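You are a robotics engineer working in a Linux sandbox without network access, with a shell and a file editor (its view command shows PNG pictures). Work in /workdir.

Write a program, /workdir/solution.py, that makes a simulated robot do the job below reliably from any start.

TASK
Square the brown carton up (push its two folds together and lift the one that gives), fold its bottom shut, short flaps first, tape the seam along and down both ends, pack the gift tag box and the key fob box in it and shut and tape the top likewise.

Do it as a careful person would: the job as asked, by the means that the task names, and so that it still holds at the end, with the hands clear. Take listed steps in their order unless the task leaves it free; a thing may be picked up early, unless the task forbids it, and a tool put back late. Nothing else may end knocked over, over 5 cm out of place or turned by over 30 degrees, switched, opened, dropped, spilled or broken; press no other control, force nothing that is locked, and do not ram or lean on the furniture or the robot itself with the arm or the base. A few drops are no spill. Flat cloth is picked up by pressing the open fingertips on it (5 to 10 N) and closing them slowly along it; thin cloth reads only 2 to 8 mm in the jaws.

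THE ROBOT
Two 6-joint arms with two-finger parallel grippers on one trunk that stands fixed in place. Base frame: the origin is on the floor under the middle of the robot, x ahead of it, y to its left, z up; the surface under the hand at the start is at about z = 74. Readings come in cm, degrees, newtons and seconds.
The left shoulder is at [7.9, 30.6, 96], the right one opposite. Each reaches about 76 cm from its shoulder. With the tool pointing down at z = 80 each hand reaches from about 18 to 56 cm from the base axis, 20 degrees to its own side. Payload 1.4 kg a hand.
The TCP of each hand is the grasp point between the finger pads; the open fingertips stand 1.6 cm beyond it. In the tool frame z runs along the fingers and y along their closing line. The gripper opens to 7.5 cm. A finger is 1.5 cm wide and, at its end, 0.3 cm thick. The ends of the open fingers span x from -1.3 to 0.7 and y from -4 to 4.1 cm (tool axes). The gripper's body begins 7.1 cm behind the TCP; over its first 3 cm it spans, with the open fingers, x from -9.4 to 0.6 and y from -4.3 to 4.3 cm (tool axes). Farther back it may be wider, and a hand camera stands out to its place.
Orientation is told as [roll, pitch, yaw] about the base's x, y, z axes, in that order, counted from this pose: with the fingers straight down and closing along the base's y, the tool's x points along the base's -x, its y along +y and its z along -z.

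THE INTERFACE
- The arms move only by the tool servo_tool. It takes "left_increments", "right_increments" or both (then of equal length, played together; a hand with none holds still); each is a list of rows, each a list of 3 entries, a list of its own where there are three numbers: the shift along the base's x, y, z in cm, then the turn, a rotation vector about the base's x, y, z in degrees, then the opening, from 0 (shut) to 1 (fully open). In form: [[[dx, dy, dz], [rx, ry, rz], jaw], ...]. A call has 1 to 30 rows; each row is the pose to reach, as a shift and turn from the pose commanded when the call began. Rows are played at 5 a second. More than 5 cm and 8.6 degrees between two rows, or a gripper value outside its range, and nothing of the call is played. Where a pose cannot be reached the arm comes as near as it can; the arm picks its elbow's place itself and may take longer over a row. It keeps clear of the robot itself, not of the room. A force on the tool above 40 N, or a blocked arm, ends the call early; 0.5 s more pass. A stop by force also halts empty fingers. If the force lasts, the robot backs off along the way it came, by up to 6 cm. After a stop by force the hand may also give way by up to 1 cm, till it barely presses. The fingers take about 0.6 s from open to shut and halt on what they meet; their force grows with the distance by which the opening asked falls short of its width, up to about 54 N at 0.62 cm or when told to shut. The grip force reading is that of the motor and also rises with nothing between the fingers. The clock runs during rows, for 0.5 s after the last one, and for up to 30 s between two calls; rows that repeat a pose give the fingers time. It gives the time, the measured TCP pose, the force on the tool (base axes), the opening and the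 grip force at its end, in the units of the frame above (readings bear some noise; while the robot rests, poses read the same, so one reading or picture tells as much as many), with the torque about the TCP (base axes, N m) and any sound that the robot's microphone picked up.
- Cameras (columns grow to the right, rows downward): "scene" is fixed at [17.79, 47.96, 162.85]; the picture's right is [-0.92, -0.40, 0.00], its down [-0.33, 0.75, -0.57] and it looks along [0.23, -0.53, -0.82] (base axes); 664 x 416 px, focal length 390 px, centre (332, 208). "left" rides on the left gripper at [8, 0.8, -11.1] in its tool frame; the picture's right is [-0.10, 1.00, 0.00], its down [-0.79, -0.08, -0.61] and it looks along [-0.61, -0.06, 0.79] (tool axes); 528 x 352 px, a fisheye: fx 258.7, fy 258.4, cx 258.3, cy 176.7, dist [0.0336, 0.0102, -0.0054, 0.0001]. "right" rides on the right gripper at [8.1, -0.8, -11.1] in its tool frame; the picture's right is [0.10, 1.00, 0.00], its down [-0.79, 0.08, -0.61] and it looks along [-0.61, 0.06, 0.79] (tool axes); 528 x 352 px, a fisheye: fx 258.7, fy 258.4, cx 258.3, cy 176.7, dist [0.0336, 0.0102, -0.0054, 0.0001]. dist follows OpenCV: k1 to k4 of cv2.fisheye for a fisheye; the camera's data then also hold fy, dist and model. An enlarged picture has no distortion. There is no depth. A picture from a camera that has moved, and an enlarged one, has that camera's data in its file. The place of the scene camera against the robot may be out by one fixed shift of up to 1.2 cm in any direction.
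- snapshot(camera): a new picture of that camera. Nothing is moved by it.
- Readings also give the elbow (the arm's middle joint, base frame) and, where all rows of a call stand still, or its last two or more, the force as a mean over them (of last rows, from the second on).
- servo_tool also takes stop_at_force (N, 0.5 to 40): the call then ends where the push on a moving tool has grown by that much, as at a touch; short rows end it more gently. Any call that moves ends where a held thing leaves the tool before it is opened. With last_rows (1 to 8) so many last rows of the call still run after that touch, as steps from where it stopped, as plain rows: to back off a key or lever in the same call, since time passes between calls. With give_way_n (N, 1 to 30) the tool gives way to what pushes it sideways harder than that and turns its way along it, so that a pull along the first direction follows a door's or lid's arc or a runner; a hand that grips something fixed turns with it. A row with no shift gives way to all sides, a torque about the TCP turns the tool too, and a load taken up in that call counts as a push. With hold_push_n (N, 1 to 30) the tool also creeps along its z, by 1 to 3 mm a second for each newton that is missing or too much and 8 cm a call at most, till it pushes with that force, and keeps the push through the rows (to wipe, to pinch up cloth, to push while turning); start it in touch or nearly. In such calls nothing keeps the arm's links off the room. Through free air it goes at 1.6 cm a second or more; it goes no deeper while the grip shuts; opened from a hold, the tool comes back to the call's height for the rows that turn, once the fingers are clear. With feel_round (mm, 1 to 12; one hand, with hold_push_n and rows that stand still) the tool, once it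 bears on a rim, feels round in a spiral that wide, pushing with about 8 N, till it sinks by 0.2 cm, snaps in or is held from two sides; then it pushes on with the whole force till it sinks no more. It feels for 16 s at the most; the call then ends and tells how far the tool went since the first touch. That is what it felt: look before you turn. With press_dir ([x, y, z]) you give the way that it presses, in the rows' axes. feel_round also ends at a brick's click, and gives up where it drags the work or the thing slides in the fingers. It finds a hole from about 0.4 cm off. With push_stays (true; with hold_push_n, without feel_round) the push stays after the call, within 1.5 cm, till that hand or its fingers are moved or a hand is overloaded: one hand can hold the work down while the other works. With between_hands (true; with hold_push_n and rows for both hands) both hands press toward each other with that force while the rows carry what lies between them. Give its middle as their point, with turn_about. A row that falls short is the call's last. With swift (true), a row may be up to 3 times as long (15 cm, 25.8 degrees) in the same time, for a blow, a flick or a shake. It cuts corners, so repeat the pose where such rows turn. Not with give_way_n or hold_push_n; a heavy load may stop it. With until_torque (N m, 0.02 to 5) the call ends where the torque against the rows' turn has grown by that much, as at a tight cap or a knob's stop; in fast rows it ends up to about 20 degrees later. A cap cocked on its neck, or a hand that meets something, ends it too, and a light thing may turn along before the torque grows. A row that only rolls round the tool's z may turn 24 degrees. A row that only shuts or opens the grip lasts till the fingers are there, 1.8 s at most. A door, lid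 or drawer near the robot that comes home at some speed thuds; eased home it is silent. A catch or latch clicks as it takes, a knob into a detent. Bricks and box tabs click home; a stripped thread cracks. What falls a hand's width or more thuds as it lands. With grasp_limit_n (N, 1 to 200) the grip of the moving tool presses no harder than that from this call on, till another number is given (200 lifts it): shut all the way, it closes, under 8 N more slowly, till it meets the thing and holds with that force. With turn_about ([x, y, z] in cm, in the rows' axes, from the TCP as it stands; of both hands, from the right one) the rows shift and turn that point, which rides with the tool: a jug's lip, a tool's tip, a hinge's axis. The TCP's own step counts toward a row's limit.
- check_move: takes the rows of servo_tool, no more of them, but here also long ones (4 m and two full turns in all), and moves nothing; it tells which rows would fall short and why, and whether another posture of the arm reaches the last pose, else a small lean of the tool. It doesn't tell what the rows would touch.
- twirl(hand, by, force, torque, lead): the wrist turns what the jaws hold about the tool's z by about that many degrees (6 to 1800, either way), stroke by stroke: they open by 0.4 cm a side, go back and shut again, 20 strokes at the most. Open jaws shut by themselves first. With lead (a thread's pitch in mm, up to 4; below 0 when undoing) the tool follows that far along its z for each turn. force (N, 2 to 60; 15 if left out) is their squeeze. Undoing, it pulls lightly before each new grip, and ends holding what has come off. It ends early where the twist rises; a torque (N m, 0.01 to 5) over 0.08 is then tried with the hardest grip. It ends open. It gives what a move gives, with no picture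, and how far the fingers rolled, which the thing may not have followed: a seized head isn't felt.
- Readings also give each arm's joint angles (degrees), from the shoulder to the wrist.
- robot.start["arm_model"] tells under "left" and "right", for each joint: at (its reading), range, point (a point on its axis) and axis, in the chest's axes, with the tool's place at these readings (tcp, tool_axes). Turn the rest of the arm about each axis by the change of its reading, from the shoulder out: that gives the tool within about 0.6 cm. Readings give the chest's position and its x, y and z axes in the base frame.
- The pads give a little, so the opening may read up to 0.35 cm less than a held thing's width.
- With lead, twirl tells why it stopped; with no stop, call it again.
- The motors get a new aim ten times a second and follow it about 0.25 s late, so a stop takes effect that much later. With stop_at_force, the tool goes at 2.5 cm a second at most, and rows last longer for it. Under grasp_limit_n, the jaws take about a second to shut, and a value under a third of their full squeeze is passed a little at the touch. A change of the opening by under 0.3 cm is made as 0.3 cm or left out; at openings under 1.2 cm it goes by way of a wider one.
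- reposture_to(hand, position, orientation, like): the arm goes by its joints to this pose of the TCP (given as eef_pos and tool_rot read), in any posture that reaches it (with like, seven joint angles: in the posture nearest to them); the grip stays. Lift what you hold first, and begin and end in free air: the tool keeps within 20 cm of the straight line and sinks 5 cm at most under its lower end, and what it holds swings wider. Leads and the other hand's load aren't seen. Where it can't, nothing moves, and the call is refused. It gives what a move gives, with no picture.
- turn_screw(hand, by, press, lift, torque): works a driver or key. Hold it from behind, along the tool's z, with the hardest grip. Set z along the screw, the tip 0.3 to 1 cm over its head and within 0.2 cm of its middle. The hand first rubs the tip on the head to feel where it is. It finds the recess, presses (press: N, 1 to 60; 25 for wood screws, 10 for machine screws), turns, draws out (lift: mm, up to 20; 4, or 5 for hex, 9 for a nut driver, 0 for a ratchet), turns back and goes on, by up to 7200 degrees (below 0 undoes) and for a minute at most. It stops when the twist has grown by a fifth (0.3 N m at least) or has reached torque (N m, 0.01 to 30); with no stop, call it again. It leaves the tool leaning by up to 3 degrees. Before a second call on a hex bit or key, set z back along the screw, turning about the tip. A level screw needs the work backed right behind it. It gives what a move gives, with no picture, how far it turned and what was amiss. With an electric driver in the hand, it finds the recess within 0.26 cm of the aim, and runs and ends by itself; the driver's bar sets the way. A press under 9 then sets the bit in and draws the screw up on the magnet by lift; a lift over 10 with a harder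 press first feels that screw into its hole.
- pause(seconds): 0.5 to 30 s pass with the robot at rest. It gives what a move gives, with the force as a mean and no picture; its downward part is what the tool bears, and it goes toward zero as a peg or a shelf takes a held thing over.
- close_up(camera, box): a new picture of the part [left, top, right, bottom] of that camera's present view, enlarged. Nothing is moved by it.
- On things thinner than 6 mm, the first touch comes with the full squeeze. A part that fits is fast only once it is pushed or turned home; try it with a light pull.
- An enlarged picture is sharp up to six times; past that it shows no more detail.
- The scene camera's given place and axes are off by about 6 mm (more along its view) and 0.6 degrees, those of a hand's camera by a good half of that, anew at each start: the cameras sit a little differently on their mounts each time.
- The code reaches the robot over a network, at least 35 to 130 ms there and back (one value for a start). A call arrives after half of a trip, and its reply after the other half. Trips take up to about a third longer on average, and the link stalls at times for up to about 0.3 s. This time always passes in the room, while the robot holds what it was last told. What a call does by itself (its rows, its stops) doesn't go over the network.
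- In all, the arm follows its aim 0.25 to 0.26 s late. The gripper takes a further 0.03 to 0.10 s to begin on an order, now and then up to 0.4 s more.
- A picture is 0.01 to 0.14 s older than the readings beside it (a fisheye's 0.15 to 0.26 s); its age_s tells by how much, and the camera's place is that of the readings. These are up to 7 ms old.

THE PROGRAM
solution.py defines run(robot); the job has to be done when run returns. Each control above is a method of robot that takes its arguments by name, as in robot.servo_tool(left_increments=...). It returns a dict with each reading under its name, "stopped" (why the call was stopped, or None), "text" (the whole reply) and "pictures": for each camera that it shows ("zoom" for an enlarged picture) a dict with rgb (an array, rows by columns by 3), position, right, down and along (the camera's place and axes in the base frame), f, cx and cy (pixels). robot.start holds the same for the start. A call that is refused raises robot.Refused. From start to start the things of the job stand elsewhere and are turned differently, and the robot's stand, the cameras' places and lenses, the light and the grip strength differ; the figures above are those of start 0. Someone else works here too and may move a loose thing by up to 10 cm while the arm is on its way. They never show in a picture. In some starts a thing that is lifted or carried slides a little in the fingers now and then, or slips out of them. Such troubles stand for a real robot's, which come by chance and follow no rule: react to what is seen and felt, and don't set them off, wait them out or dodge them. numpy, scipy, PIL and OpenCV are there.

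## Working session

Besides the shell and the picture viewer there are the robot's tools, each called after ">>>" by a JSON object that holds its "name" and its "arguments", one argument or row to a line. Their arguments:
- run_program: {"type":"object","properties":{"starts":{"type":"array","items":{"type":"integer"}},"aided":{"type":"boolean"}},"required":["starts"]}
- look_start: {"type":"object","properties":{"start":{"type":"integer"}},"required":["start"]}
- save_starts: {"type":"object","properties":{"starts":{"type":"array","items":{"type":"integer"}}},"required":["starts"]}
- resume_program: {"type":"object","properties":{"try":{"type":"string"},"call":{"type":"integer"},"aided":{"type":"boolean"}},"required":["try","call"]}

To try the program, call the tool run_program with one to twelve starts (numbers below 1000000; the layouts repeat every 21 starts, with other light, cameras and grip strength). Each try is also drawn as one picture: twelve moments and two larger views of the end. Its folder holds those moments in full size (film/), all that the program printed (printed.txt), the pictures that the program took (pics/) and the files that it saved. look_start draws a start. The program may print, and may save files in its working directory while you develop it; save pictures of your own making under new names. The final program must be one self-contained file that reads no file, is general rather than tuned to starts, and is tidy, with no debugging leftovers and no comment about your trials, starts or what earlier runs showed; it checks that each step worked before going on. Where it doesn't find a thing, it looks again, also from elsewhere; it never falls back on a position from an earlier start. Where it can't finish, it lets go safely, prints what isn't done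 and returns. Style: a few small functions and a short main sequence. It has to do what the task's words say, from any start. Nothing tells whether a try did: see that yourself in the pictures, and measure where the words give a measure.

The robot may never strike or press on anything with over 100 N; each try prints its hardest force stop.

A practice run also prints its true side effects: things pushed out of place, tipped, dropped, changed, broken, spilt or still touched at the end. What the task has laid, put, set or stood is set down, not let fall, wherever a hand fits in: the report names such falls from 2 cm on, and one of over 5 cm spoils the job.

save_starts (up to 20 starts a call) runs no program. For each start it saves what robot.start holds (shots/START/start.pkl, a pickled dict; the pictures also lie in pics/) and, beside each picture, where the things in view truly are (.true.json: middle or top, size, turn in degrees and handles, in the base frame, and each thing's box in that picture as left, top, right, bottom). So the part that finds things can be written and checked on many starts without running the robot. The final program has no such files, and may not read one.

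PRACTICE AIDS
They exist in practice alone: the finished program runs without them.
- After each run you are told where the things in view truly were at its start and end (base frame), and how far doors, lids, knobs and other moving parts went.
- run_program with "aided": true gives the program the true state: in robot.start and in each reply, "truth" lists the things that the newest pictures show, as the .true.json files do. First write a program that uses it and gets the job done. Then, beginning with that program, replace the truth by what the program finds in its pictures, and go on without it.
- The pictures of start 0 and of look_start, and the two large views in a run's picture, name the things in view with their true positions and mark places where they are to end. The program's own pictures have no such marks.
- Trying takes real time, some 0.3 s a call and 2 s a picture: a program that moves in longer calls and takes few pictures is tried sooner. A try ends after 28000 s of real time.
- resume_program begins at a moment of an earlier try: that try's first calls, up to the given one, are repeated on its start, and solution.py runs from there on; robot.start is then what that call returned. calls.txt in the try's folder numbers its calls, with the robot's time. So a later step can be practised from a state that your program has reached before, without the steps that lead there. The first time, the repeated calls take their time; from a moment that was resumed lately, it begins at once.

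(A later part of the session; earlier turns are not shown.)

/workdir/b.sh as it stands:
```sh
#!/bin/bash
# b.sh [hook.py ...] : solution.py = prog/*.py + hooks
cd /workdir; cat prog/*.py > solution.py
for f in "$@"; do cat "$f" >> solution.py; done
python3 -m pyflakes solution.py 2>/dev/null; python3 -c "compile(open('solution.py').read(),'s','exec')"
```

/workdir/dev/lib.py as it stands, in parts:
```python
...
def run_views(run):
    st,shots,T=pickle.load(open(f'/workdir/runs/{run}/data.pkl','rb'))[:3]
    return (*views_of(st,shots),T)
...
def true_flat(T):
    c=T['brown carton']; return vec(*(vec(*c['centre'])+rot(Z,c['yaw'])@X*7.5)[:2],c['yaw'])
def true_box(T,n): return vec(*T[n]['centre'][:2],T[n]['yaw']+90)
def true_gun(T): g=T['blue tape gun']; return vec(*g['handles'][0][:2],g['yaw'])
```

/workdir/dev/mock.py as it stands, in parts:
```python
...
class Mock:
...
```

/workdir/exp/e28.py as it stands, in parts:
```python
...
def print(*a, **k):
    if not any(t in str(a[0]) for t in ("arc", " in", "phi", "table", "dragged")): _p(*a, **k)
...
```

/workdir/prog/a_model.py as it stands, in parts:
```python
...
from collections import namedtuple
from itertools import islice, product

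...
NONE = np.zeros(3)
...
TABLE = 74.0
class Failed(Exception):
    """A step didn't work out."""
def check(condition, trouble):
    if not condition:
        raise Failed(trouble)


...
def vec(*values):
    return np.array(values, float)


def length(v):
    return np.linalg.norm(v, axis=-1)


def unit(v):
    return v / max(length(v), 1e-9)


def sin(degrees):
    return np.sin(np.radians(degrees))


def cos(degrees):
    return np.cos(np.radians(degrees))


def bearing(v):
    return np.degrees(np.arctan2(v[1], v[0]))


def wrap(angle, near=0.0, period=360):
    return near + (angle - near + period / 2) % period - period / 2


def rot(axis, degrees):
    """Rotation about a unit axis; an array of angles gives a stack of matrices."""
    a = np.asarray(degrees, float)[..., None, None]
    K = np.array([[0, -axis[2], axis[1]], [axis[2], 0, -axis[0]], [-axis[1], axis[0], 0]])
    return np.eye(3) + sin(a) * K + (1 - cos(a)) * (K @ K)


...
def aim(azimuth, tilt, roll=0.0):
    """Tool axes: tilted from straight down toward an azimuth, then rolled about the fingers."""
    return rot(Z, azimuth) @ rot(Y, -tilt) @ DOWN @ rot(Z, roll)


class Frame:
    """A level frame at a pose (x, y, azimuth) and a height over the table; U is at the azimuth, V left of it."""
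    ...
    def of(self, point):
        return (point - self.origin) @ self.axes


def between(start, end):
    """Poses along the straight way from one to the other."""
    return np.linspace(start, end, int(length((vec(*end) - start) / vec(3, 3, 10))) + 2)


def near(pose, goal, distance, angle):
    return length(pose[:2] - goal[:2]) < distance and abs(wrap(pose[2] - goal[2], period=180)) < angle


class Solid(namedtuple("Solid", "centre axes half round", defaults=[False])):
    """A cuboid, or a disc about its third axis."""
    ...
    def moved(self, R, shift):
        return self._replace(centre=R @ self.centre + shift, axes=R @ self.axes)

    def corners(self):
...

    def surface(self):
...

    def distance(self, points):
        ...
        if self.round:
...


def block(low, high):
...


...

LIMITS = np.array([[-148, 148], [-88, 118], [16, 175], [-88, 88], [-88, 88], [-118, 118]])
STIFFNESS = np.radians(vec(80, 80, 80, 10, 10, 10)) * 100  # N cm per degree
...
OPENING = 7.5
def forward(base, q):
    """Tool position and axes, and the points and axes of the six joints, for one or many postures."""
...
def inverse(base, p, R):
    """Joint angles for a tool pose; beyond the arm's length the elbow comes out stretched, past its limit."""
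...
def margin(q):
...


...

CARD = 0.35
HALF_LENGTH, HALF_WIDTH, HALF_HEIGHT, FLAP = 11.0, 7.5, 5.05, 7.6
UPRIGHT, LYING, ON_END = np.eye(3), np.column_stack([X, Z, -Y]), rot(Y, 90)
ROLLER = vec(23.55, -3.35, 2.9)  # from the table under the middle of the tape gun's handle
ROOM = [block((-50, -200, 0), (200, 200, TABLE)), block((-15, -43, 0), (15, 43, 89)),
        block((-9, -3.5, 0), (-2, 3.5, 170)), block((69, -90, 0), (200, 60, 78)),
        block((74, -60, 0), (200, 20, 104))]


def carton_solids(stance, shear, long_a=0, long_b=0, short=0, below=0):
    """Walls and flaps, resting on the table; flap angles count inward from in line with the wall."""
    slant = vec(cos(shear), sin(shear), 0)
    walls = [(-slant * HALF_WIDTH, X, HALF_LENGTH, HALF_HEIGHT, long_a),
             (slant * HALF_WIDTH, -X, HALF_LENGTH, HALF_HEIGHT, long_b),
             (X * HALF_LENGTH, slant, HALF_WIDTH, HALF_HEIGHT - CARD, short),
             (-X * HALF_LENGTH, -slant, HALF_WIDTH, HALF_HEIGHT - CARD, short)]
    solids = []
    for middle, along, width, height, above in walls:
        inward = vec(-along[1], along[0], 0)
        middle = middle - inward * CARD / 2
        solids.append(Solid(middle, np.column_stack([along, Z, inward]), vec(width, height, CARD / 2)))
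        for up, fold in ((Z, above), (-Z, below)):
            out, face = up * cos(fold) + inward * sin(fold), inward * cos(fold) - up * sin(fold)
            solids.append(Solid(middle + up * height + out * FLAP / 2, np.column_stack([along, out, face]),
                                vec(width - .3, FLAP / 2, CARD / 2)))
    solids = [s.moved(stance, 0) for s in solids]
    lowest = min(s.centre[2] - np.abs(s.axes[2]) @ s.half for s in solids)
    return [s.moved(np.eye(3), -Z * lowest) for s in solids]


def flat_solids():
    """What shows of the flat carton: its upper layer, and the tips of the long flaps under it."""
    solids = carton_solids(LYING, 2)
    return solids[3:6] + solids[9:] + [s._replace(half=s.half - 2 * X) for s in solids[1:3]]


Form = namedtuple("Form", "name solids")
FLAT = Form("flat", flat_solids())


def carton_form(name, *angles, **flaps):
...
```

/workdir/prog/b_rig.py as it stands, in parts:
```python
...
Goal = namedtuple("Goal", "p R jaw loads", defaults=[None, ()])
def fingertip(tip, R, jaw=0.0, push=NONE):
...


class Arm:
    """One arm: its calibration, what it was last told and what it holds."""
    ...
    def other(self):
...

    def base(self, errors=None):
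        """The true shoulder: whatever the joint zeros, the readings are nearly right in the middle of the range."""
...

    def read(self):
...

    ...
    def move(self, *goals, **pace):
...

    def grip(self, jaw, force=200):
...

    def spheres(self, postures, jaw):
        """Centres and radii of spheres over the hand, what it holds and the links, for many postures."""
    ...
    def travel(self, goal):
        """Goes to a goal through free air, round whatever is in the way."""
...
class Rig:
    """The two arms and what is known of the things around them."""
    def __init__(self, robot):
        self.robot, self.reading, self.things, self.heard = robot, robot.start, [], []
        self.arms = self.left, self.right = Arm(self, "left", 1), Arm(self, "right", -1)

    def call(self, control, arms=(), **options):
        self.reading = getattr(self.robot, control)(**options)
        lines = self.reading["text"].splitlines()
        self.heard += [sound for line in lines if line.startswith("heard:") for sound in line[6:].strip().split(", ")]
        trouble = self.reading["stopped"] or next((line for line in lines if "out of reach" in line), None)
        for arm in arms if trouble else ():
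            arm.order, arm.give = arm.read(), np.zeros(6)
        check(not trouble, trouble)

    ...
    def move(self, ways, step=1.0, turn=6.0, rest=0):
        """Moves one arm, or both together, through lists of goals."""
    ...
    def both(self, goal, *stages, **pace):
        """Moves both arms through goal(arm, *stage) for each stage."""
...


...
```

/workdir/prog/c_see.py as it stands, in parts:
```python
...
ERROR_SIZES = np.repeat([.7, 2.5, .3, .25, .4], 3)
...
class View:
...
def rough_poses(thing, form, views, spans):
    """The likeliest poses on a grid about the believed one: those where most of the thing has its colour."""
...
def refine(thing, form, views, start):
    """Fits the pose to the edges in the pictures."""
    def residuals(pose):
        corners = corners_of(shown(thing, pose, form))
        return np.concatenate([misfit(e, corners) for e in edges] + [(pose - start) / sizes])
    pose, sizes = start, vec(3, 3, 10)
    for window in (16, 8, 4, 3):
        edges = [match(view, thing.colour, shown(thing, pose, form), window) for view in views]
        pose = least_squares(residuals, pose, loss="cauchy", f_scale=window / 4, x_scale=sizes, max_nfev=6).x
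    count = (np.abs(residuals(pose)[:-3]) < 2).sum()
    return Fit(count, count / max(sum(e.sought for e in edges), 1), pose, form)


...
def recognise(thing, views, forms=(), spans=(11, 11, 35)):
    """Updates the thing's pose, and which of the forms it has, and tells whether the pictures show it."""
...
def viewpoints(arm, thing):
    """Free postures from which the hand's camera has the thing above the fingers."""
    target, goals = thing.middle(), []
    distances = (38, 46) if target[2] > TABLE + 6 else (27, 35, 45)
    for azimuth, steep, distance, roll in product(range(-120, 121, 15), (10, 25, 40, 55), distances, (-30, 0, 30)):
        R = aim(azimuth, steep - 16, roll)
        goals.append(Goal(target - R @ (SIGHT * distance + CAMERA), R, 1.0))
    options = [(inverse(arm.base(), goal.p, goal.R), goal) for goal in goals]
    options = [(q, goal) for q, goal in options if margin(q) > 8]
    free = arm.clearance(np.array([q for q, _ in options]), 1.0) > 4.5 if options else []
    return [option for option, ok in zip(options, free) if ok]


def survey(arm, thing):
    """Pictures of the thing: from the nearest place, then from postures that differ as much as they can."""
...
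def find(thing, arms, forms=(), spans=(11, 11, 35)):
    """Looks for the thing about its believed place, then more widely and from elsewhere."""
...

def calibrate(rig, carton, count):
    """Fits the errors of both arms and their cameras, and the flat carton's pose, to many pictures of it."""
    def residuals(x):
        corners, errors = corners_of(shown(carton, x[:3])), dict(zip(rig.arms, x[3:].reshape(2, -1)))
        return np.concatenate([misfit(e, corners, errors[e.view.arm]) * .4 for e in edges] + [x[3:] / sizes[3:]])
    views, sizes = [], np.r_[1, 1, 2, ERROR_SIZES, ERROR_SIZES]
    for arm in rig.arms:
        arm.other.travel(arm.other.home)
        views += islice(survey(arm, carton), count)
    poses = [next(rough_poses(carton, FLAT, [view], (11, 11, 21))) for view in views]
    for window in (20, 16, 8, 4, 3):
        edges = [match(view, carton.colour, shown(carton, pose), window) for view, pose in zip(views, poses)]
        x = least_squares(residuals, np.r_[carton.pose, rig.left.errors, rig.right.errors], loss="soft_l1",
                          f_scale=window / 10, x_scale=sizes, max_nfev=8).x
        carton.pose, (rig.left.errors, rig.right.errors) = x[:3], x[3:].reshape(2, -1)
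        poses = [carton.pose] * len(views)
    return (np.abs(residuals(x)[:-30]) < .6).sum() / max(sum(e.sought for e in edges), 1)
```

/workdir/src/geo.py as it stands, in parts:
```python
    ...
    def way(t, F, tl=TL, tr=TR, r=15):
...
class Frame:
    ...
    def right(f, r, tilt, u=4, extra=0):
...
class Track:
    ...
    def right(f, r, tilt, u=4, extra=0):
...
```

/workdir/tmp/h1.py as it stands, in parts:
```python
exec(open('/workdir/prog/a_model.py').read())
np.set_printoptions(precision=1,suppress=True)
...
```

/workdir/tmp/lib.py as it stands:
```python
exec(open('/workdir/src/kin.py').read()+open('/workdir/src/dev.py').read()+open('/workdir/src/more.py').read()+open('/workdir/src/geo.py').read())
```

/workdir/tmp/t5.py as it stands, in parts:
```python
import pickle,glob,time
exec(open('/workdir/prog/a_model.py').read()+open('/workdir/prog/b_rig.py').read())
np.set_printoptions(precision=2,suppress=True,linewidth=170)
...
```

```bash
cd /workdir && python3 - <<'EOF'
import re
s=open('prog/a_model.py').read()
i=s.index('CARD = 0.35')
s=s[:i]+'''CARD = 0.35
HALF_LENGTH, HALF_WIDTH, HALF_HEIGHT, FLAP = 11.0, 7.5, 5.05, 7.6
STANCES = {"standing": np.eye(3), "lying": np.column_stack([X, Z, -Y]), "on end": rot(Y, -90)}
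ROLLER = vec(23.55, -3.35, 2.9)  # from the table under the middle of the tape gun's handle
ROOM = [block((-50, -200, 0), (200, 200, TABLE)), block((-15, -43, 0), (15, 43, 89)),
        block((-9, -3.5, 0), (-2, 3.5, 170)), block((69, -90, 0), (200, 60, 78)),
        block((74, -60, 0), (200, 20, 104))]

Shape = namedtuple("Shape", "solids")


class Form(namedtuple("Form", "stance shear far near short below", defaults=[0, 0, 0, 0])):
    """The carton's shape: its corner angle, and how far its two long flaps, its short flaps and the flaps
    of its other end are folded in. Its length lies at its azimuth."""

    @cached_property
    def solids(self):
        slant = vec(cos(self.shear), sin(self.shear), 0)
        walls = [(-slant * HALF_WIDTH, X, HALF_LENGTH, HALF_HEIGHT, self.far),
                 (slant * HALF_WIDTH, -X, HALF_LENGTH, HALF_HEIGHT, self.near),
                 (X * HALF_LENGTH, slant, HALF_WIDTH, HALF_HEIGHT - CARD, self.short),
                 (-X * HALF_LENGTH, -slant, HALF_WIDTH, HALF_HEIGHT - CARD, self.short)]
        cards = []
        for middle, along, width, height, above in walls:
            inward = vec(-along[1], along[0], 0)
            middle = middle - inward * CARD / 2
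            cards.append(Solid(middle, np.column_stack([along, Z, inward]), vec(width, height, CARD / 2)))
            for up, fold in ((Z, above), (-Z, self.below)):
                out, face = up * cos(fold) + inward * sin(fold), inward * cos(fold) - up * sin(fold)
                cards.append(Solid(middle + up * height + out * FLAP / 2, np.column_stack([along, out, face]),
                                   vec(width - .3, FLAP / 2, CARD / 2)))
        cards = [card.moved(STANCES[self.stance], 0) for card in cards]
        lowest = min(card.centre[2] - np.abs(card.axes[2]) @ card.half for card in cards)
        cards = [card.moved(np.eye(3), -Z * lowest) for card in cards]
        if self == FLAT:  # only its upper layer shows, and the tips of the long flaps under it
            return cards[3:6] + cards[9:] + [card._replace(half=card.half - 2 * X) for card in cards[1:3]]
        return cards


FLAT = Form("lying", 2)


class Thing:
    """Something on the table: its colour, its shape and where it is believed to be."""
    coloured = slice(None)

    def __init__(self, name, colour, form, pose):
        self.name, self.colour, self.form, self.pose = name, colour, form, vec(*pose)

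    def solids(self, pose=None, form=None):
        frame = Frame(self.pose if pose is None else pose)
        return [solid.moved(frame.axes, frame.origin) for solid in (form or self.form).solids]

    def middle(self):
        return np.mean([solid.centre for solid in self.solids()[self.coloured]], axis=0)


class Box(Thing):
    """A small box, with its length at its azimuth. Grasps are tool poses in its own frame."""
    weight, squeeze, period = 2.4, 28, 180

    def __init__(self, name, colour, size, pose):
        self.width, self.height, self.balance = size[1], size[2], Z * size[2] / 2
        self.jaw = (self.width + 1.8) / OPENING
        self.grasps = [(self.balance + Z * 1.5 - rot(Z, way) @ X * sin(tilt) * 2, aim(way, tilt))
                       for tilt in (30, 15, 45, 0, 60, -15, -30, -45) for way in (0, 180)]
        super().__init__(name, colour, Shape([Solid(self.balance, np.eye(3), vec(*size) / 2 - .1)]), pose)


class Gun(Thing):
    """The tape gun as it lies, with its handle at its azimuth: handle, hub, roll, roller and side plate."""
    weight, squeeze, period, width, jaw, balance, coloured = 4.3, 200, 360, 2.2, .7, vec(11, 1.2, 2.9), slice(2)
    grasps = [(vec(3, 0, 2.4), aim(0, tilt)) for tilt in (30, 20, 40, 10, 50)]

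    def __init__(self, name, colour, pose):
        solids = [block((-6, -1, 1.2), (7, 1, 4.6)), Solid(vec(13.05, 2.5, 5.2), np.eye(3), vec(3.8, 3.8, .3), True),
                  Solid(vec(13.05, 2.5, 2.9), np.eye(3), vec(5.45, 5.45, 2.4), True),
                  Solid(ROLLER, np.eye(3), vec(1.2, 1.2, 2.9), True), block((7, -4, 0), (23.5, 1, .5))]
        super().__init__(name, colour, Shape(solids), pose)
'''
s=s.replace('from itertools import islice, product','from contextlib import contextmanager\nfrom functools import cached_property\nfrom itertools import islice, product')
s=s.replace('[-88, 118], [16, 175]','[-88, 118], [34, 175]')
open('prog/a_model.py','w').write(s)

s=open('prog/c_see.py').read()
s=s.replace("if margin(q) > 8]","if margin(q) > 8 and q[2] > 55]")
s=s.replace("(np.abs(residuals(pose)[:-3]) < 2).sum()","(np.abs(residuals(pose)[:-3]) < 2.5).sum()")
s=s.replace('''def calibrate(rig, carton, count):''','''def confirm(thing, arms):
    """Looks from where the hands are, just before they touch the thing: it may have been moved."""
    pose, views = thing.pose, [arm.look() for arm in arms]
    check(recognise(thing, views) and near(thing.pose, pose, 1.8, 8), f"the {thing.name} has been moved")


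def calibrate(rig, count):''')
s=s.replace('''    views, sizes = [], np.r_[1, 1, 2, ERROR_SIZES, ERROR_SIZES]
    for arm in rig.arms:
        arm.other.travel(arm.other.home)
        views += islice(survey(arm, carton), count)
''','''    carton, views, sizes = rig.carton, [], np.r_[1, 1, 2, ERROR_SIZES, ERROR_SIZES]
    for arm in rig.arms:
        arm.other.travel(arm.other.home)
        views += [arm.other.look(), *islice(survey(arm, carton), count)]
''')
open('prog/c_see.py','w').write(s)

s=open('prog/b_rig.py').read()
s=s.replace('''        self.robot, self.reading, self.things, self.heard = robot, robot.start, [], []
''','''        self.robot, self.reading, self.heard = robot, robot.start, []
        self.carton = Thing("brown carton", "brown", FLAT, (48, -22, -85))
        self.tags = Box("gift tag box", "green", (12.5, 5.2, 7.5), (50, 10, 0))
        self.fobs = Box("key fob box", "red", (11, 5, 6), (50, 10, 0))
        self.gun = Gun("tape gun", "blue", (43, -53, 0))
        self.things = [self.carton, self.tags, self.fobs, self.gun]
''')
s=s.replace('''        self.reading = getattr(self.robot, control)(**options)
''','''        try:
            self.reading = getattr(self.robot, control)(**options)
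        except self.robot.Refused as refusal:
            self.reading = {**self.reading, "text": "", "stopped": str(refusal)}
''')
open('prog/b_rig.py','w').write(s)
EOF
cat > prog/d_handle.py <<'EOF'


# ---------------------------------------------------------------- handling things

def tries(what, done, count=4):
    """Counts attempts until the thing is done."""
    for attempt in range(count):
        if done():
            return
        yield attempt
    check(done(), f"it didn't work to {what}")


@contextmanager
def careful(rig):
    """Whatever goes wrong within, the hands end free, so that they can look and try again."""
    try:
        yield
    except Failed as trouble:
        print("Trouble:", trouble)
        let_go(rig)


def let_go(rig):
    """Takes the force off, lays back what is still held and draws the hands away."""
    for arm in rig.arms[::-1]:
        if arm.held and abs(arm.gap() - arm.held.width) > .8:
            arm.held = None
        with suppress(Failed):
            if arm.held:
                arm.travel(holding(arm.held, arm.grasp, Frame(arm.held.pose, 3)))
                put_down(arm, arm.held.pose)
            else:
                back_off(arm)


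def back_off(arm, distance=5):
    p, R = arm.pose()
    jaw = max(arm.jaw, min(1, (arm.gap() + 1.5) / OPENING))
    ways = [[Goal(p, R, jaw), Goal(p + way * distance, R, jaw)] for way in (-R @ Z, unit(Z - R @ Z), Z, NONE)]
    arm.move(*max(ways, key=lambda goals: min(arm.slack(goals), 1) + min(arm.room(goals, jaw)[1], 1)), step=1.5)


def grasping(grasp, frame, jaw=None):
    return Goal(frame(*grasp[0]), frame.axes @ grasp[1], jaw)


def holding(thing, grasp, frame, *loads):
    return grasping(grasp, frame)._replace(loads=[(frame(*thing.balance), -Z * thing.weight), *loads])


def take(arm, thing, grasp):
    arm.travel(grasping(grasp, Frame(thing.pose, 8), 1.0))
    confirm(thing, [arm])
    arm.move(*(grasping(grasp, Frame(thing.pose, lift), thing.jaw) for lift in (7, 0)))
    arm.grip(0, thing.squeeze)
    check(abs(arm.gap() - thing.width) < .6, f"the {thing.name} isn't in the fingers")
    arm.held, arm.grasp = thing, grasp


def put_down(arm, pose):
    thing, grasp = arm.held, arm.grasp
    arm.move(holding(thing, grasp, Frame(pose, .5)), holding(thing, grasp, Frame(pose)), grasping(grasp, Frame(pose)),
             step=.6)
    arm.held, thing.pose = None, vec(*pose)
    arm.grip(thing.jaw)
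    arm.move(grasping(grasp, Frame(pose, 8)), step=2)


def carry(arm, end):
    """Carries the held thing just over the table, round other things, or else over them."""
    start = arm.held.pose
    vias = sorted(product(range(38, 62, 4), range(-58, 33, 5), (start[2], end[2])),
                  key=lambda via: length(via[:2] - start[:2]) + length(via[:2] - end[:2]))
    for lift, *corners in [(1.8, start, end), *((1.8, start, via, end) for via in vias[:50]), (10, start, end)]:
        goals = [holding(arm.held, arm.grasp, Frame(pose, lift))
                 for leg in zip(corners, corners[1:]) for pose in between(*leg)]
        room = arm.room(goals, arm.held.width / OPENING)
        if room.min() > min(room[0], room[-1], 1.2) - .3 and arm.slack(goals) > 0:
            return arm.move(*goals, step=1.5)
    raise Failed(f"there is no way for the {arm.held.name}")


def plan_shift(rig, thing, arms, places):
    """The first free place that an arm can take the thing to, with that arm and its best grasp."""
    def ease(option):
        arm, grasp, end = option
        goals = [grasping(grasp, Frame(pose, lift)) for pose in (thing.pose, end) for lift in (0, 4, 8)]
        slack = arm.slack(goals) / 15
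        return slack if slack < .1 else min(slack, arm.room(goals, thing.jaw, thing).min() / .7, 1)
    others = [solid for other in rig.things if other is not thing for solid in other.solids()]
    for place in places:
        points = np.vstack([solid.surface() for solid in thing.solids(place)])
        ends = [vec(*place) + Z * turn for turn in range(-720, 721, thing.period)
                if abs(place[2] + turn - thing.pose[2]) <= 180]
        if min(solid.distance(points).min() for solid in others) > .8:
            best = max(product(arms, thing.grasps, ends), key=ease)
            if ease(best) > .2:
                return best
    raise Failed(f"no hand can move the {thing.name}")


def relocate(rig, thing, arms, places, stopovers=(), tolerance=2.0):
    """Moves a box or the gun to one of the places, if need be by way of a stopover."""
    for _ in tries(f"move the {thing.name}", lambda: any(near(thing.pose, p, tolerance, 10) for p in places), 5):
        arm, grasp, end = plan_shift(rig, thing, arms, [*places, *stopovers])
        with careful(rig):
            arm.other.travel(arm.other.home)
            take(arm, thing, grasp)
            carry(arm, end)
            put_down(arm, end)
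            if recognise(thing, [arm.look()]):
                continue
        find(thing, [arm], spans=(16, 16, 60))
EOF
cat > prog/e_carton.py <<'EOF'


# ---------------------------------------------------------------- squaring the carton and turning it over

SQUARING, FOLDING, CREASING = vec(44, -7.5, -90), vec(46, 0, 88), vec(47, -7, 110)
TAPING, PACKING, STAGING, GUN_REST = vec(47, -1, 162), vec(42.5, 4, 90), vec(42, 26, 0), vec(47, -44, -100)
TUBES = [Form("lying", shear) for shear in (76, 83, 69, 55, 35)]


def slide(rig, goal, spots):
    """Presses on the flat carton, with each arm at its spot along it, and drags it to the goal."""
    def press(arm, pose, lift=0, push=NONE):
        heading = bearing(Frame(start)(spots[arm], 0, 0) - arm.shoulder) + pose[2] - start[2]
        return fingertip(Frame(pose, 1.2 + lift)(spots[arm], 0, 0), aim(heading, 10), .7, push)

    def drag(arm):
        pull = unit(press(arm, goal).p - press(arm, start).p) * 2.2
        return [press(arm, start), press(arm, start, 0, -6 * Z),
                *(press(arm, pose, 0, pull - 6 * Z) for pose in between(start, goal)),
                press(arm, goal, 0, -6 * Z), press(arm, goal), press(arm, goal, 4)]
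    start = rig.carton.pose
    for arm in spots:
        arm.travel(press(arm, start, 9))
    confirm(rig.carton, spots)
    rig.move({arm: drag(arm) for arm in spots})
    rig.carton.pose = goal


def lay_out(rig):
    """Lays the flat carton straight in the middle."""
    carton = rig.carton
    for _ in tries("lay the carton straight", lambda: near(carton.pose, SQUARING, 1.8, 4), 5):
        with careful(rig):
            if length(carton.pose[:2] - SQUARING[:2]) > 5:
                rig.left.travel(rig.left.home)
                slide(rig, vec(*SQUARING[:2], carton.pose[2]), {rig.right: 0})
            else:
                slide(rig, SQUARING, {rig.left: -13, rig.right: 13})
        find(carton, rig.arms)


def leaning(arm, C, tip, lean=35, push=NONE):
    """Shut fingers that lean outward, with their flat side toward a fold."""
    return fingertip(tip, rot(C.V, -arm.side * lean) @ aim(C.azimuth + 90, 0), 0, push)


def meet_folds(rig, C, height):
    """Sets the left tip on the table at the left fold, and the right one that much higher at the right fold."""
    def beside(arm, gap, z, push=0):
        return leaning(arm, C, C(-arm.side * (HALF_LENGTH + HALF_WIDTH + gap), 0, level[arm] + z), push=-Z * push)
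    level = dict.fromkeys(rig.arms, 0.0)
    for arm in rig.arms:
        arm.travel(beside(arm, 1.7, 9))
    confirm(rig.carton, rig.arms)
    rig.both(beside, (1.7, 1.5), step=2)
    rig.both(beside, (1.7, 0), (1.7, 0, 5), step=.5)
    wanted = {rig.left: rig.left.tip()[2] + .05, rig.right: rig.right.tip()[2] + height}
    level = {arm: z - TABLE for arm, z in wanted.items()}
    rig.both(beside, (1.7, .4), step=.5)
    for _ in range(4):
        rig.both(beside, (1.1, 0), step=.5, rest=1)
        misses = {arm: z - arm.tip()[2] for arm, z in wanted.items()}
        if max(map(abs, misses.values())) < .05:
            break
        level = {arm: level[arm] + .9 * miss for arm, miss in misses.items()}
    rig.move({rig.left: [beside(rig.left, -.6, 0, 1)], rig.right: [beside(rig.right, -.6, 0)]}, step=.3)


def push_folds(rig, height):
    """Pushes the folds together, lifts the right one and leads it past the upright, as the card springs back."""
    def arc(arm, angle, force, left_lean=35, right_lean=35, radius=15):
        tip = hinge + (C.U * cos(angle) + Z * sin(angle)) * radius
        push = unit(tip - foot) * force
        return leaning(arm, C, foot, left_lean, push - 2 * Z) if arm.side > 0 else leaning(arm, C, tip, right_lean, -push)
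    C = Frame(rig.carton.pose)
    meet_folds(rig, C, height)
    foot, hinge, pace = rig.left.tip(), rig.right.tip() - C.U * 15, {"step": .7, "turn": 4}
    rig.both(arc, (0, 6), (5, 15), **pace)
    rig.both(arc, (5, 22), **pace)
    rig.both(arc, (8, 18), (12, 8, 35, 31), (18, 6, 35, 27), (30, 5, 35, 20), **pace)
    if abs(length(rig.right.tip() - rig.left.tip() + foot - hinge) - 15) > .6:
        rig.both(arc, (15, 4), (0, 2), **pace)
        raise Failed("the fold doesn't give")
    rig.both(arc, (45, 4, 35, 15), (60, 3, 35, 10), (75, 3, 40, 10), (90, 3, 45, 10),
             *((angle, 0, 58, 10, 14.3) for angle in (90, 100, 110, 120, 130, 137)), **pace)
    rig.both(arc, *((angle, 0, 58, 10, 14.3) for angle in range(130, 50, -10)), step=1.2)
    rig.move({rig.left: [leaning(rig.left, C, foot - C.U * 3 + Z * z, 58) for z in (1, 6)],
              rig.right: [arc(rig.right, angle, 0, 58, 10, 16.5) for angle in (55, 50)]}, step=1.5)
    rig.carton.pose, rig.carton.form = vec(*C(-5.7, 0, 0)[:2], C.azimuth), TUBES[0]


def square_up(rig):
    carton = rig.carton
    for attempt in tries("square the carton up", lambda: carton.form.shear > 60):
        check(carton.form == FLAT, "the carton is only half open")
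        lay_out(rig)
        with careful(rig):
            push_folds(rig, (.72, .88, .58, .75)[attempt])
        find(carton, rig.arms, [*TUBES, FLAT])


def tumble(rig, start, end, half, below, ahead, way):
    """Squeezes the carton between both hands and gives it a quarter turn about the line between them.

    The poses are those of that line. Below and ahead of it is the edge that has to clear the table.
    """
    def clamp(arm, share, lift=0.0, gap=0.0, force=6):
        angle = 90 * share
        F = Frame(start + (end - start) * share, below * cos(angle) + ahead * sin(angle) + lift)
        R = rot(F.U, way * (angle - 45) - 13) @ aim(F.azimuth + 90 + 90 * arm.side, 77.5)
        tip = F(arm.side * (half + CARD + gap), 0, 0)
        return Goal(tip - R @ vec(-.6, 0, 1.6), R, half / 13, [(tip, F.U * arm.side * force)])
    for arm in rig.arms:
        arm.travel(clamp(arm, 0, 0, 5, 0))
    confirm(rig.carton, rig.arms)
    rig.both(clamp, (0, 0, 2, 0), (0, 0, .6, 0), (0,), step=.7)
    rig.both(clamp, *((share, 1.3) for share in np.linspace(0, 1, 7)), step=.8, turn=4)
    rig.both(clamp, (1, -.05), (1, 0, 0, 0), (1, 0, 1, 0), step=.5)
    rig.both(clamp, (1, 0, 4, 0), step=1.5)


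def stand_up(rig):
    """Stands the open tube on its top flaps."""
    carton, standing = rig.carton, Form("standing", 87.4)
    for _ in tries("stand the carton up", lambda: carton.form.stance == "standing"):
        carton.pose[2] = wrap(carton.pose[2], -90, 180)
        with careful(rig):
            tumble(rig, carton.pose + 180 * Z, FOLDING, HALF_LENGTH, HALF_WIDTH + CARD, HALF_HEIGHT + FLAP, 1)
            carton.pose, carton.form = FOLDING - 180 * Z, standing
        find(carton, rig.arms, [standing, *TUBES[:3]])
    carton.pose[2] = wrap(carton.pose[2], 90, 180)


def turn_over(rig):
    """Turns the carton onto its taped bottom, by way of one end."""
    carton, middle = rig.carton, vec(46, 0, 90)
    forms = [carton.form, carton.form._replace(stance="on end"), Form("standing", 92.6, below=90)]
    for _ in tries("turn the carton over", lambda: carton.form == forms[2], 5):
        stage = forms.index(carton.form)
        with careful(rig):
            if stage == 0:
                tumble(rig, carton.pose - 90 * Z, middle, HALF_WIDTH, HALF_HEIGHT + FLAP - .65, HALF_LENGTH + CARD, -1)
            else:
                start = vec(*Frame(carton.pose)(-2.2, 0, 0)[:2], carton.pose[2] - 90)
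                tumble(rig, start, middle, HALF_WIDTH, HALF_LENGTH + CARD, HALF_HEIGHT + 2.5, -1)
            carton.pose, carton.form = middle + 90 * Z, forms[stage + 1]
        find(carton, rig.arms, [forms[stage + 1], forms[stage]])


# ---------------------------------------------------------------- folding the flaps

Pinch = namedtuple("Pinch", "side tilt deep roll")
FAR_END, NEAR_END = Pinch(-1, 65, 2.2, 180), Pinch(1, 72, 2.2, 0)


def seam(carton, pose=None):
    """The frame of the seam: U runs along it, at the height of the long flaps' hinges."""
    return Frame(carton.pose if pose is None else pose, carton.form.solids[0].centre[2] + HALF_HEIGHT)


def fold_of(carton, pinch):
    return carton.form.near if pinch.side > 0 else carton.form.far


def pinching(C, pinch, fold, back=0.0, lift=0.0, jaw=None):
    """The left hand on a long flap, reaching in from its end."""
    Q = rot(C.U, pinch.side * fold)
    R = Q @ aim(C.azimuth + 180, pinch.tilt, pinch.roll)
    tip = C(0, pinch.side * HALF_WIDTH, lift) + Q @ C.axes @ vec(HALF_LENGTH - .3 - pinch.deep, pinch.side * CARD / 2, 5)
    return Goal(tip - R @ Z * (1.6 + back), R, jaw)


def take_flap(rig, pinch):
    left, carton, fold = rig.left, rig.carton, fold_of(rig.carton, pinch)
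    left.travel(pinching(seam(carton), pinch, fold, back=6, jaw=.5))
    confirm(carton, [left])
    left.move(*(pinching(seam(carton), pinch, fold, back) for back in (5, 0)))
    left.grip(0)
    check(.12 < left.gap() < .6, "the flap isn't in the fingers")


def leave_flap(rig, pinch):
    rig.left.grip(.45)
    rig.left.move(pinching(seam(rig.carton), pinch, fold_of(rig.carton, pinch), back=5), step=1.5)


def dragging(carton, pinch, goal):
    poses, fold = between(carton.pose, goal), fold_of(carton, pinch)
    return [pinching(seam(carton, pose), pinch, fold, lift=.4) for pose in poses] + [pinching(seam(carton, goal), pinch, fold)]


def drag_by_flap(rig, pinch, goal):
    rig.left.move(*dragging(rig.carton, pinch, goal), step=1.2, turn=5)
    rig.carton.pose = goal.copy()


def place_carton(rig, goal, distance=1.5, angle=4):
    """Slides the open carton to a pose by one of its long flaps."""
    def ease(pinch):
        goals = dragging(carton, pinch, goal)
        return min(rig.left.slack(goals) / 8, rig.left.room(goals, 0, carton).min() / 2, 1)
    carton = rig.carton
    for _ in tries("put the carton in its place", lambda: near(carton.pose, goal, distance, angle)):
        with careful(rig):
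            rig.right.travel(rig.right.home)
            middles = [Pinch(side, tilt, 8, 0) for tilt in (45, 55) for side in (-1, 1)]
            pinch = max(middles * (carton.form.far == 0) + [NEAR_END, FAR_END], key=ease)
            take_flap(rig, pinch)
            drag_by_flap(rig, pinch, goal)
            leave_flap(rig, pinch)
        find(carton, rig.arms)


def on_short_flap(arm, C, fold, radius, tilt, load=1.0, v=0.0):
    """A fingertip on the short flap of the arm's side, pushing as hard as the crease resists."""
    force = load * ((.14 * fold + 2.7) / radius + (fold > 85)) * (fold > 0)
    out, face = Z * cos(fold) - C.U * arm.side * sin(fold), Z * sin(fold) + C.U * arm.side * cos(fold)
    tip = C(arm.side * HALF_LENGTH, v, -CARD) + out * radius + face * CARD
    return fingertip(tip, aim(C.azimuth - 90 - 90 * arm.side, tilt), 0, -face * force)


def fold_short_flaps(rig, packed):
    """Bends the short flaps far in, so that they stay flat; over the boxes the right one is only held down."""
    def stages(arm, *steps):
        return [on_short_flap(arm, C, *step, v=2.5 * packed) for step in steps]
    C, held = seam(rig.carton), (95, 5, 32)
    for arm in rig.arms:
        arm.travel(*stages(arm, (-40, 9, 55)))
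    confirm(rig.carton, rig.arms)
    flat = [(-20, 6.5, 55), (0, 6, 55), (20, 6, 55), (40, 6, 50), (60, 5.5, 45), (90, 5.5, 32)]
    beyond = [(110, 5.5, 26), (135, 5.5, 20), (150, 6, 15), (167, 6.3, 12)]
    back = [(150, 6, 15, .8), (135, 5.5, 20, .6), (110, 5.5, 26, .3), (95, 5, 32, .3)]
    rig.move({rig.left: stages(rig.left, *flat, *beyond),
              rig.right: stages(rig.right, *flat, *([held] * 4 if packed else beyond))})
    rig.call("pause", seconds=10)
    rig.move({rig.left: stages(rig.left, *back), rig.right: stages(rig.right, *([held] * 4 if packed else back))})
    rig.left.move(*stages(rig.left, (85, 5.5, 32, 0), (40, 7, 35, 0), (-10, 11, 45, 0)), step=1.5)
    rig.carton.form = rig.carton.form._replace(short=98)


def crease(rig, pinch, folds):
    """Rolls the pinched flap about its hinge."""
    rig.left.move(*(pinching(seam(rig.carton), pinch, fold) for fold in folds))
    rig.carton.form = rig.carton.form._replace(**{"near" if pinch.side > 0 else "far": folds[-1]})


def fold_flaps(rig, packed):
    """Folds the short flaps in and creases the long ones, so that they lean in over them."""
    carton, flat_and_back = rig.carton, (45, 60, 75, 86, 70, 55, 43)
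    for _ in tries("fold the short flaps and the far one", lambda: carton.form.short > 80 and carton.form.far > 30):
        place_carton(rig, FOLDING)
        with careful(rig):
            if carton.form.short < 80 or packed:
                fold_short_flaps(rig, packed)
                find(carton, [rig.left], [carton.form, carton.form._replace(short=40)])
                check(carton.form.short > 80, "a short flap has sprung up")
            take_flap(rig, FAR_END)
            crease(rig, FAR_END, (15, 30))
            back_off(rig.right, 9)
            rig.right.travel(rig.right.home)
            crease(rig, FAR_END, flat_and_back)
            leave_flap(rig, FAR_END)
        find(carton, rig.arms, [carton.form._replace(far=fold) for fold in (43, 33, 20, 0)])
    for _ in tries("crease the near flap", lambda: carton.form.near > 30):
        with careful(rig):
            take_flap(rig, NEAR_END)
            drag_by_flap(rig, NEAR_END, CREASING)
            crease(rig, NEAR_END, (15, 30, *flat_and_back))
            drag_by_flap(rig, NEAR_END, TAPING)
            leave_flap(rig, NEAR_END)
        find(carton, rig.arms, [carton.form._replace(near=fold) for fold in (43, 33, 20, 0)])


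# ---------------------------------------------------------------- taping and packing

TAPING_GRASP = vec(3, 0, 2.4), aim(0, 12, 180)


def rolling(rig, C, u, z, slope, push=NONE):
    """The right hand with the gun's roller at a place of the seam, and its handle at a slope toward U."""
    frame = Frame(NONE)
    frame.axes = np.column_stack([-C.U * cos(slope) - Z * sin(slope), Z * cos(slope) - C.U * sin(slope), C.V])
    frame.origin = C(u, 0, z) - frame.axes @ ROLLER
    return holding(rig.gun, TAPING_GRASP, frame, (C(u, 0, z), -push))


def astride(C, u, z, gap, push=NONE):
    """The left hand with one fingertip on each long flap."""
    return fingertip(C(u, 0, z), aim(C.azimuth + 180, np.interp(z, (1, 9), (20, 36))), gap / OPENING, push)


def shut_flaps(rig):
    """Presses both long flaps down with the left hand, which stays on them."""
    carton, C = rig.carton, seam(rig.carton)
    rig.left.travel(astride(C, 2.5, 10, 7.5))
    confirm(carton, [rig.left])
    stages = (5.6, 7.5, 0), (4.5, 6, 4), (3, 4.5, 9), (1.5, 3.5, 14), (.4, 3, 20)
    rig.left.move(*(astride(seam(carton), 1.5, z, gap, -Z * force) for z, gap, force in stages), step=.7)
    check(C.of(rig.left.tip())[2] < 1.2, "the long flaps don't go down")
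    carton.form = carton.form._replace(far=90, near=90)


def run_tape(rig):
    """Rolls the tape up the far end, along the seam and down the near end, while the left hand holds the carton."""
    def roll(*stages, step=.5):
        rig.right.move(*(rolling(rig, C, *stage) for stage in stages), step=step)
    C, left, wall, top, force = seam(rig.carton), rig.left, HALF_LENGTH + 1.45, 1.5, 5.8
    rig.right.travel(rolling(rig, C, -wall - 3.5, -4.6, 87))
    roll((-wall - .4, -4.6, 87), (-wall, -4.6, 87, C.U * force))
    roll((-wall, .2, 87, C.U * force))
    roll((-wall, .6, 87, C.U * 2), (-wall + .3, 1.5, 87), (-11.4, 1.8, 87), (-10.6, 1.7, 87), (-10.5, top, 87, -Z * force))
    check(C.of(roller(rig))[2] > .6, "the roller hasn't come over the edge")
    roll((-6.5, top, 87, -Z * force))
    left.move(astride(C, 2, -.2, 3, -Z * 8), astride(C, 2, -.2, 3), astride(C, 3, 1.5, 3), astride(C, 14, 4, 3))
    left.travel(fingertip(C(12, -22, 10), aim(-60, 35)))
    roll((-3, top, 76, -Z * force), (4, top, 50, -Z * force), (9.6, top, 44, -Z * force))
    left.travel(fingertip(C(-3, -4, 4), aim(-60, 30)))
    left.move(*(fingertip(C(-3, -4, .3), aim(-60, 30), 0, -Z * press) for press in (0, 18)), step=.8)
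    roll((9.8, top, 44), (11.6, 1.6, 44), (wall, .8, 44), (wall + .1, -.3, 44))
    roll((wall, -.8, 44, -C.U * force), (wall, -5.8, 44, -C.U * force), (wall, -5.8, 44))
    roll((wall + 2.5, -5.5, 44), step=1)
    left.move(*(fingertip(C(-3, -4, z), aim(-60, 30)) for z in (.3, 4)))
    left.travel(left.home)
    roll((wall + 5, -4, 60), (wall + 8, -1, 75), (wall + 8, 4, 75), step=1.2)


def roller(rig):
    p, R = rig.right.pose()
    return p + R @ TAPING_GRASP[1].T @ (ROLLER - TAPING_GRASP[0])


def tape_shut(rig):
    """Shuts the long flaps and tapes them; each stretch of tape that sticks is heard coming off the roll."""
    carton, leaning_in, stretches = rig.carton, rig.carton.form, 0
    shut = leaning_in._replace(far=90, near=90)
    for _ in tries("tape the seam", lambda: carton.form == shut and stretches >= 15, 3):
        if carton.form != shut:
            place_carton(rig, TAPING, 2, 6)
        rig.heard.clear()
        with careful(rig):
            shut_flaps(rig)
            find(carton, [rig.right], spans=(4, 4, 14))
            take(rig.right, rig.gun, TAPING_GRASP)
            rig.right.move(holding(rig.gun, TAPING_GRASP, Frame(rig.gun.pose, 5)))
            run_tape(rig)
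            rig.right.travel(holding(rig.gun, TAPING_GRASP, Frame(GUN_REST, 4)))
            put_down(rig.right, GUN_REST)
        stretches = rig.heard.count("rip")
        find(rig.gun, [rig.right])
        find(carton, rig.arms, [shut, leaning_in])


def lower_in(rig, box, grasp, v, way):
    """Lifts the held box over the flaps and sets it in the carton; the way has (u, height, lean, pitch)."""
    def at(u, height, lean, pitch):
        frame = Frame((*C(u, v, 0)[:2], C.azimuth - 90), height)
        frame.axes = rot(C.V, lean) @ rot(C.U, -pitch) @ frame.axes
        return frame
    left, C = rig.left, Frame(rig.carton.pose)
    frames = [Frame(box.pose, 3), at(20, 12, 0, 6), at(19, 22, 0, 14), at(*way[0])]
    left.move(*(holding(box, grasp, frame) for frame in frames), step=2)
    left.move(*(holding(box, grasp, at(*stage)) for stage in way[1:]), grasping(grasp, at(*way[-1])), step=.8)
    check(abs(left.gap() - box.width) < .6, f"the {box.name} has slipped")
    check(length(left.pose()[0] - grasping(grasp, at(*way[-1])).p) < 1.6, f"the {box.name} doesn't go in")
    left.held = None
    rig.things.remove(box)
    left.grip((box.width + .8) / OPENING)
    left.move(*(grasping(grasp, at(*stage)) for stage in way[-2::-1]), step=1.5)


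def pack(rig, box, off_centre, tilt, v, way):
    grasp = Z * (box.height + .1) - X * off_centre, aim(0, tilt)
    for _ in tries(f"pack the {box.name}", lambda: box not in rig.things, 3):
        place_carton(rig, PACKING, 2, 5)
        find(box, [rig.left])
        relocate(rig, box, [rig.left], [STAGING])
        box.pose[2] = wrap(box.pose[2], 0, 180)
        with careful(rig):
            take(rig.left, box, grasp)
            lower_in(rig, box, grasp, v, way)
        find(rig.carton, rig.arms)
EOF
cat > prog/f_main.py <<'EOF'


# ---------------------------------------------------------------- the job

def find_things(rig):
    """Finds everything roughly from above, calibrates on the flat carton, then finds the rest exactly."""
    things, views = rig.things, [arm.look() for arm in rig.arms]
    rig.things = [Thing("working place", None, Shape([block((30, -75, 0), (70, 35, 8))]), NONE)]
    for arm in rig.arms:
        arm.travel(arm.home)
        views.append(arm.look())
    for thing, spans in ((rig.carton, (12, 24, 42)), (rig.tags, (20, 25, 90)), (rig.fobs, (20, 25, 90))):
        thing.pose = next(rough_poses(thing, thing.form, views, spans))
    check(any(calibrate(rig, 3) > .6 for _ in range(3)), "the carton isn't to be seen")
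    find(rig.gun, [rig.right], spans=(16, 18, 42))
    for box in (rig.tags, rig.fobs):
        find(box, [rig.left], spans=(11, 11, 90))
    rig.things, rig.gun.home = things, rig.gun.pose.copy()


def make_room(rig):
    """Sets the boxes and the gun aside and lays the carton in the middle, where both arms calibrate on it."""
    stopovers = [(x, y, azimuth) for x in (50, 44, 56) for y in (12, 6, 18) for azimuth in (0, 30, -30)]
    relocate(rig, rig.fobs, rig.arms, [vec(59, 31, 0)], stopovers)
    relocate(rig, rig.tags, rig.arms, [vec(59, 21, -12)], stopovers)
    lay_out(rig)
    relocate(rig, rig.gun, [rig.right], [GUN_REST])
    check(any(calibrate(rig, 6) > .7 for _ in range(2)), "the arms can't be calibrated")


def shut_bottom(rig):
    stand_up(rig)
    fold_flaps(rig, packed=False)


def pack_boxes(rig):
    turn_over(rig)
    pack(rig, rig.tags, 3.2, 4, 0, [(-1.5, 22, 15, 10), (-3.5, 13, 10, 3), (-5.5, 7, 12, 0), (-7, 1.3, 12, 0)])
    pack(rig, rig.fobs, 2.8, 0, .6, [(1.5, 22, 15, 10), (.8, 13, 10, 4), (.2, 7, 8, 2), (-.2, .9, 7, 0)])


def shut_top(rig):
    fold_flaps(rig, packed=True)


def tidy_up(rig):
    if hasattr(rig.gun, "home"):
        relocate(rig, rig.gun, [rig.right], [rig.gun.home])
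    for arm in rig.arms:
        arm.travel(arm.home)


STEPS = [("finding the things", find_things), ("making room", make_room), ("squaring the carton up", square_up),
         ("folding the bottom shut", shut_bottom), ("taping the bottom", tape_shut), ("packing the boxes", pack_boxes),
         ("folding the top shut", shut_top), ("taping the top", tape_shut)]


def run(robot):
    rig, left_to_do = Rig(robot), list(STEPS)
    with careful(rig):
        while left_to_do:
            left_to_do[0][1](rig)
            left_to_do.pop(0)
    with careful(rig):
        tidy_up(rig)
    print("Not done: " + ", ".join(name for name, _ in left_to_do) if left_to_do else "Done.")
EOF
sed -i 's/^from contextlib import contextmanager/from contextlib import contextmanager, suppress/' prog/a_model.py
cat > dev/dry.py <<'EOF'
"""Kinematic dry run: python3 dev/dry.py START [seed] [-v]"""
exec(open('/workdir/dev/lib.py').read())
GUNS={0:(44,-58,5),2:(45,-50,10),4:(40,-55,-10),5:(45,-52,0),8:(47,-63,0),9:(38,-50,20),10:(43.5,-49.3,2),11:(50,-60,-20),12:(43,-52,0),17:(36,-46,-15),18:(48,-48,24),19:(43,-56,-5),20:(46,-50,0)}
def dry(start,seed=0,verbose=False,jitter=1.0,upto=None):
    G=globals(); m=Mock(G,start); T=m.T; rng=np.random.default_rng(seed*100+start)
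    if start==20: T=run_views('085_start20')[2]
    if 'brown carton' not in T: T={**T,'brown carton':{'centre':[46,-22,74],'yaw':-86}}
    truth={'brown carton':true_flat(T),'gift tag box':true_box(T,'gift tag box'),'key fob box':true_box(T,'key fob box'),'tape gun':true_gun(T) if 'blue tape gun' in T else vec(*GUNS[start])}
    S={'rig':None,'min':{}}
    def rough(thing,form,views,spans): yield truth.pop(thing.name)
    def recog(thing,views,forms=(),spans=None):
        if thing.name in truth: thing.pose=truth.pop(thing.name)
        thing.pose=thing.pose+(rng.normal(0,1,3)*vec(.3,.3,1)*jitter if sys._getframe(1).f_code.co_name!='confirm' else 0); thing.form=forms[0] if forms else thing.form; return True
    def calib(rig,count):
        for arm in rig.arms:
            arm.other.travel(arm.other.home); arm.other.look(); n=len(list(islice(survey(arm,rig.carton),count)))
            if n<count: print('few views',n)
            if seed and not arm.errors.any(): arm.errors[:6]=np.r_[rng.normal(0,.6,3),rng.choice([-1,1])*rng.uniform(1,4.5),rng.normal(0,1),rng.normal(0,2.5)]
        return 1
    def look(arm): arm.rig.call('pause',seconds=.5); m.pics+=1
    def where():
        f=sys._getframe(); N=[]
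        while f:
            if '/prog/' in f.f_code.co_filename and f.f_code.co_name not in ('call','play','move','both','roll','<genexpr>','run','grip'): N.append(f'{f.f_code.co_name}:{f.f_lineno}')
            f=f.f_back
        return N
    def gap(arm):
        if arm.jaw>0: return arm.jaw*7.5
        f=sys._getframe(1)
        return f.f_locals['thing'].width if f.f_code.co_name=='take' else arm.held.width if arm.held else .26
    def tip(arm):
        p,R,_,_=forward(arm.base(),arm.order+arm.give+arm.errors[:6]); return p,R
    def watch(mm):
        rig=S['rig']; N=where(); key=N[0] if not N[0].startswith('travel') else 'travel<'+N[1].split(':')[0]; key=N[-1].split(':')[0][:9]+' '+key
        C={}; r=S['min'].setdefault(key,[99,99,99,99,''])
        for arm in rig.arms:
            q=inverse(arm.shoulder,*mm.cmd[arm.name]); h=arm.held; arm.held=None; b=arm.errors; arm.errors=b*0
            c,rad=arm.spheres(q[None],arm.jaw); arm.held=h; arm.errors=b; C[arm]=(c[0],rad)
            if margin(q)<r[0]: r[0]=margin(q); r[4]=arm.name[0]+str(np.minimum(q-LIMITS[:,0],LIMITS[:,1]-q).argmin()+1)
            r[2]=min(r[2],min((s.distance(c[0])-rad)[rad==0].min() for s in ROOM[1:3])); r[3]=min(r[3],length(c[0]-arm.shoulder)[rad==0].min())
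        (a,ra),(b,rb)=C.values(); r[1]=min(r[1],(cdist(a,b)-ra[:,None]-rb).min())
    m.watch=watch
    G.update(rough_poses=rough,recognise=recog,calibrate=calib); Arm.look=look; Arm.gap=gap; Arm.pose=tip
    rig=S['rig']=Rig(m)
    class H(list):
        def count(s,x): return 17
    rig.heard=H(); t0=time.time(); times=[]
    def lg(rig):
        import traceback; e=sys.exc_info()[1]; print('   at',[f'{f.name}:{f.lineno}' for f in traceback.extract_tb(e.__traceback__)][1:]); raise SystemExit
    G['let_go']=lg
    try:
        for name,step in (STEPS+[('tidy',tidy_up)])[:upto]:
            with careful(rig): step(rig)
            times.append(round(m.t))
    except SystemExit: print('  FAILED start',start,'seed',seed,[t.pose for t in rig.things],rig.left.errors[:6],rig.right.errors[:6])
    print(start,seed,'times',times,'calls',m.n,'pics',m.pics,'cpu',round(time.time()-t0))
    for k,r in S['min'].items():
        if verbose or r[0]<1.5 or r[1]<3.8 or r[2]<.8 or r[3]<5: print(f'    {k:40s} margin {r[0]:5.1f} {r[4]} apart {r[1]:5.1f} stand {r[2]:5.1f} shoulder {r[3]:5.1f}')
    return rig
if __name__=='__main__':
    a=[x for x in sys.argv[1:] if x[0]!='-']
    for s in eval(a[0]):
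        for seed in eval(a[1]) if len(a)>1 else [0]: dry(s,seed,'-v' in sys.argv,upto=int(a[2]) if len(a)>2 else None)
EOF
./b.sh; python3 dev/dry.py [13] [0] -v
```

```text
Traceback (most recent call last):
  File "/workdir/dev/dry.py", line 63, in <module>
    for seed in eval(a[1]) if len(a)>1 else [0]: dry(s,seed,'-v' in sys.argv,upto=int(a[2]) if len(a)>2 else None)
                                                 ~~~^^^^^^^^^^^^^^^^^^^^^^^^^^^^^^^^^^^^^^^^^^^^^^^^^^^^^^^^^^^^^^
  File "/workdir/dev/dry.py", line 53, in dry
    with careful(rig): step(rig)
                       ~~~~^^^^^
  File "/workdir/prog/f_main.py", line 10, in find_things
    arm.travel(arm.home)
    ~~~~~~~~~~^^^^^^^^^^
  File "/workdir/prog/b_rig.py", line 133, in travel
    self.rig.play({self: [(q, jaw) for q in spaced(postures)]}, step=4.8, turn=8.4)
    ~~~~~~~~~~~~~^^^^^^^^^^^^^^^^^^^^^^^^^^^^^^^^^^^^^^^^^^^^^^^^^^^^^^^^^^^^^^^^^^
  File "/workdir/prog/b_rig.py", line 185, in play
    self.call("servo_tool", orders, **options)
    ~~~~~~~~~^^^^^^^^^^^^^^^^^^^^^^^^^^^^^^^^^
  File "/workdir/prog/b_rig.py", line 154, in call
    self.reading = getattr(self.robot, control)(**options)
                   ~~~~~~~~~~~~~~~~~~~~~~~~~~~~^^^^^^^^^^^
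  File "/workdir/dev/mock.py", line 27, in servo_tool
    q=G['inverse'](h,p,R)
  File "/workdir/prog/a_model.py", line 158, in inverse
    wrist = p - R @ HAND - base
            ~~~~~~~~~~~~~^~~~~~
numpy._core._exceptions._UFuncNoLoopError: ufunc 'subtract' did not contain a loop with signature matching types (dtype('float64'), dtype('<U4')) -> None
```

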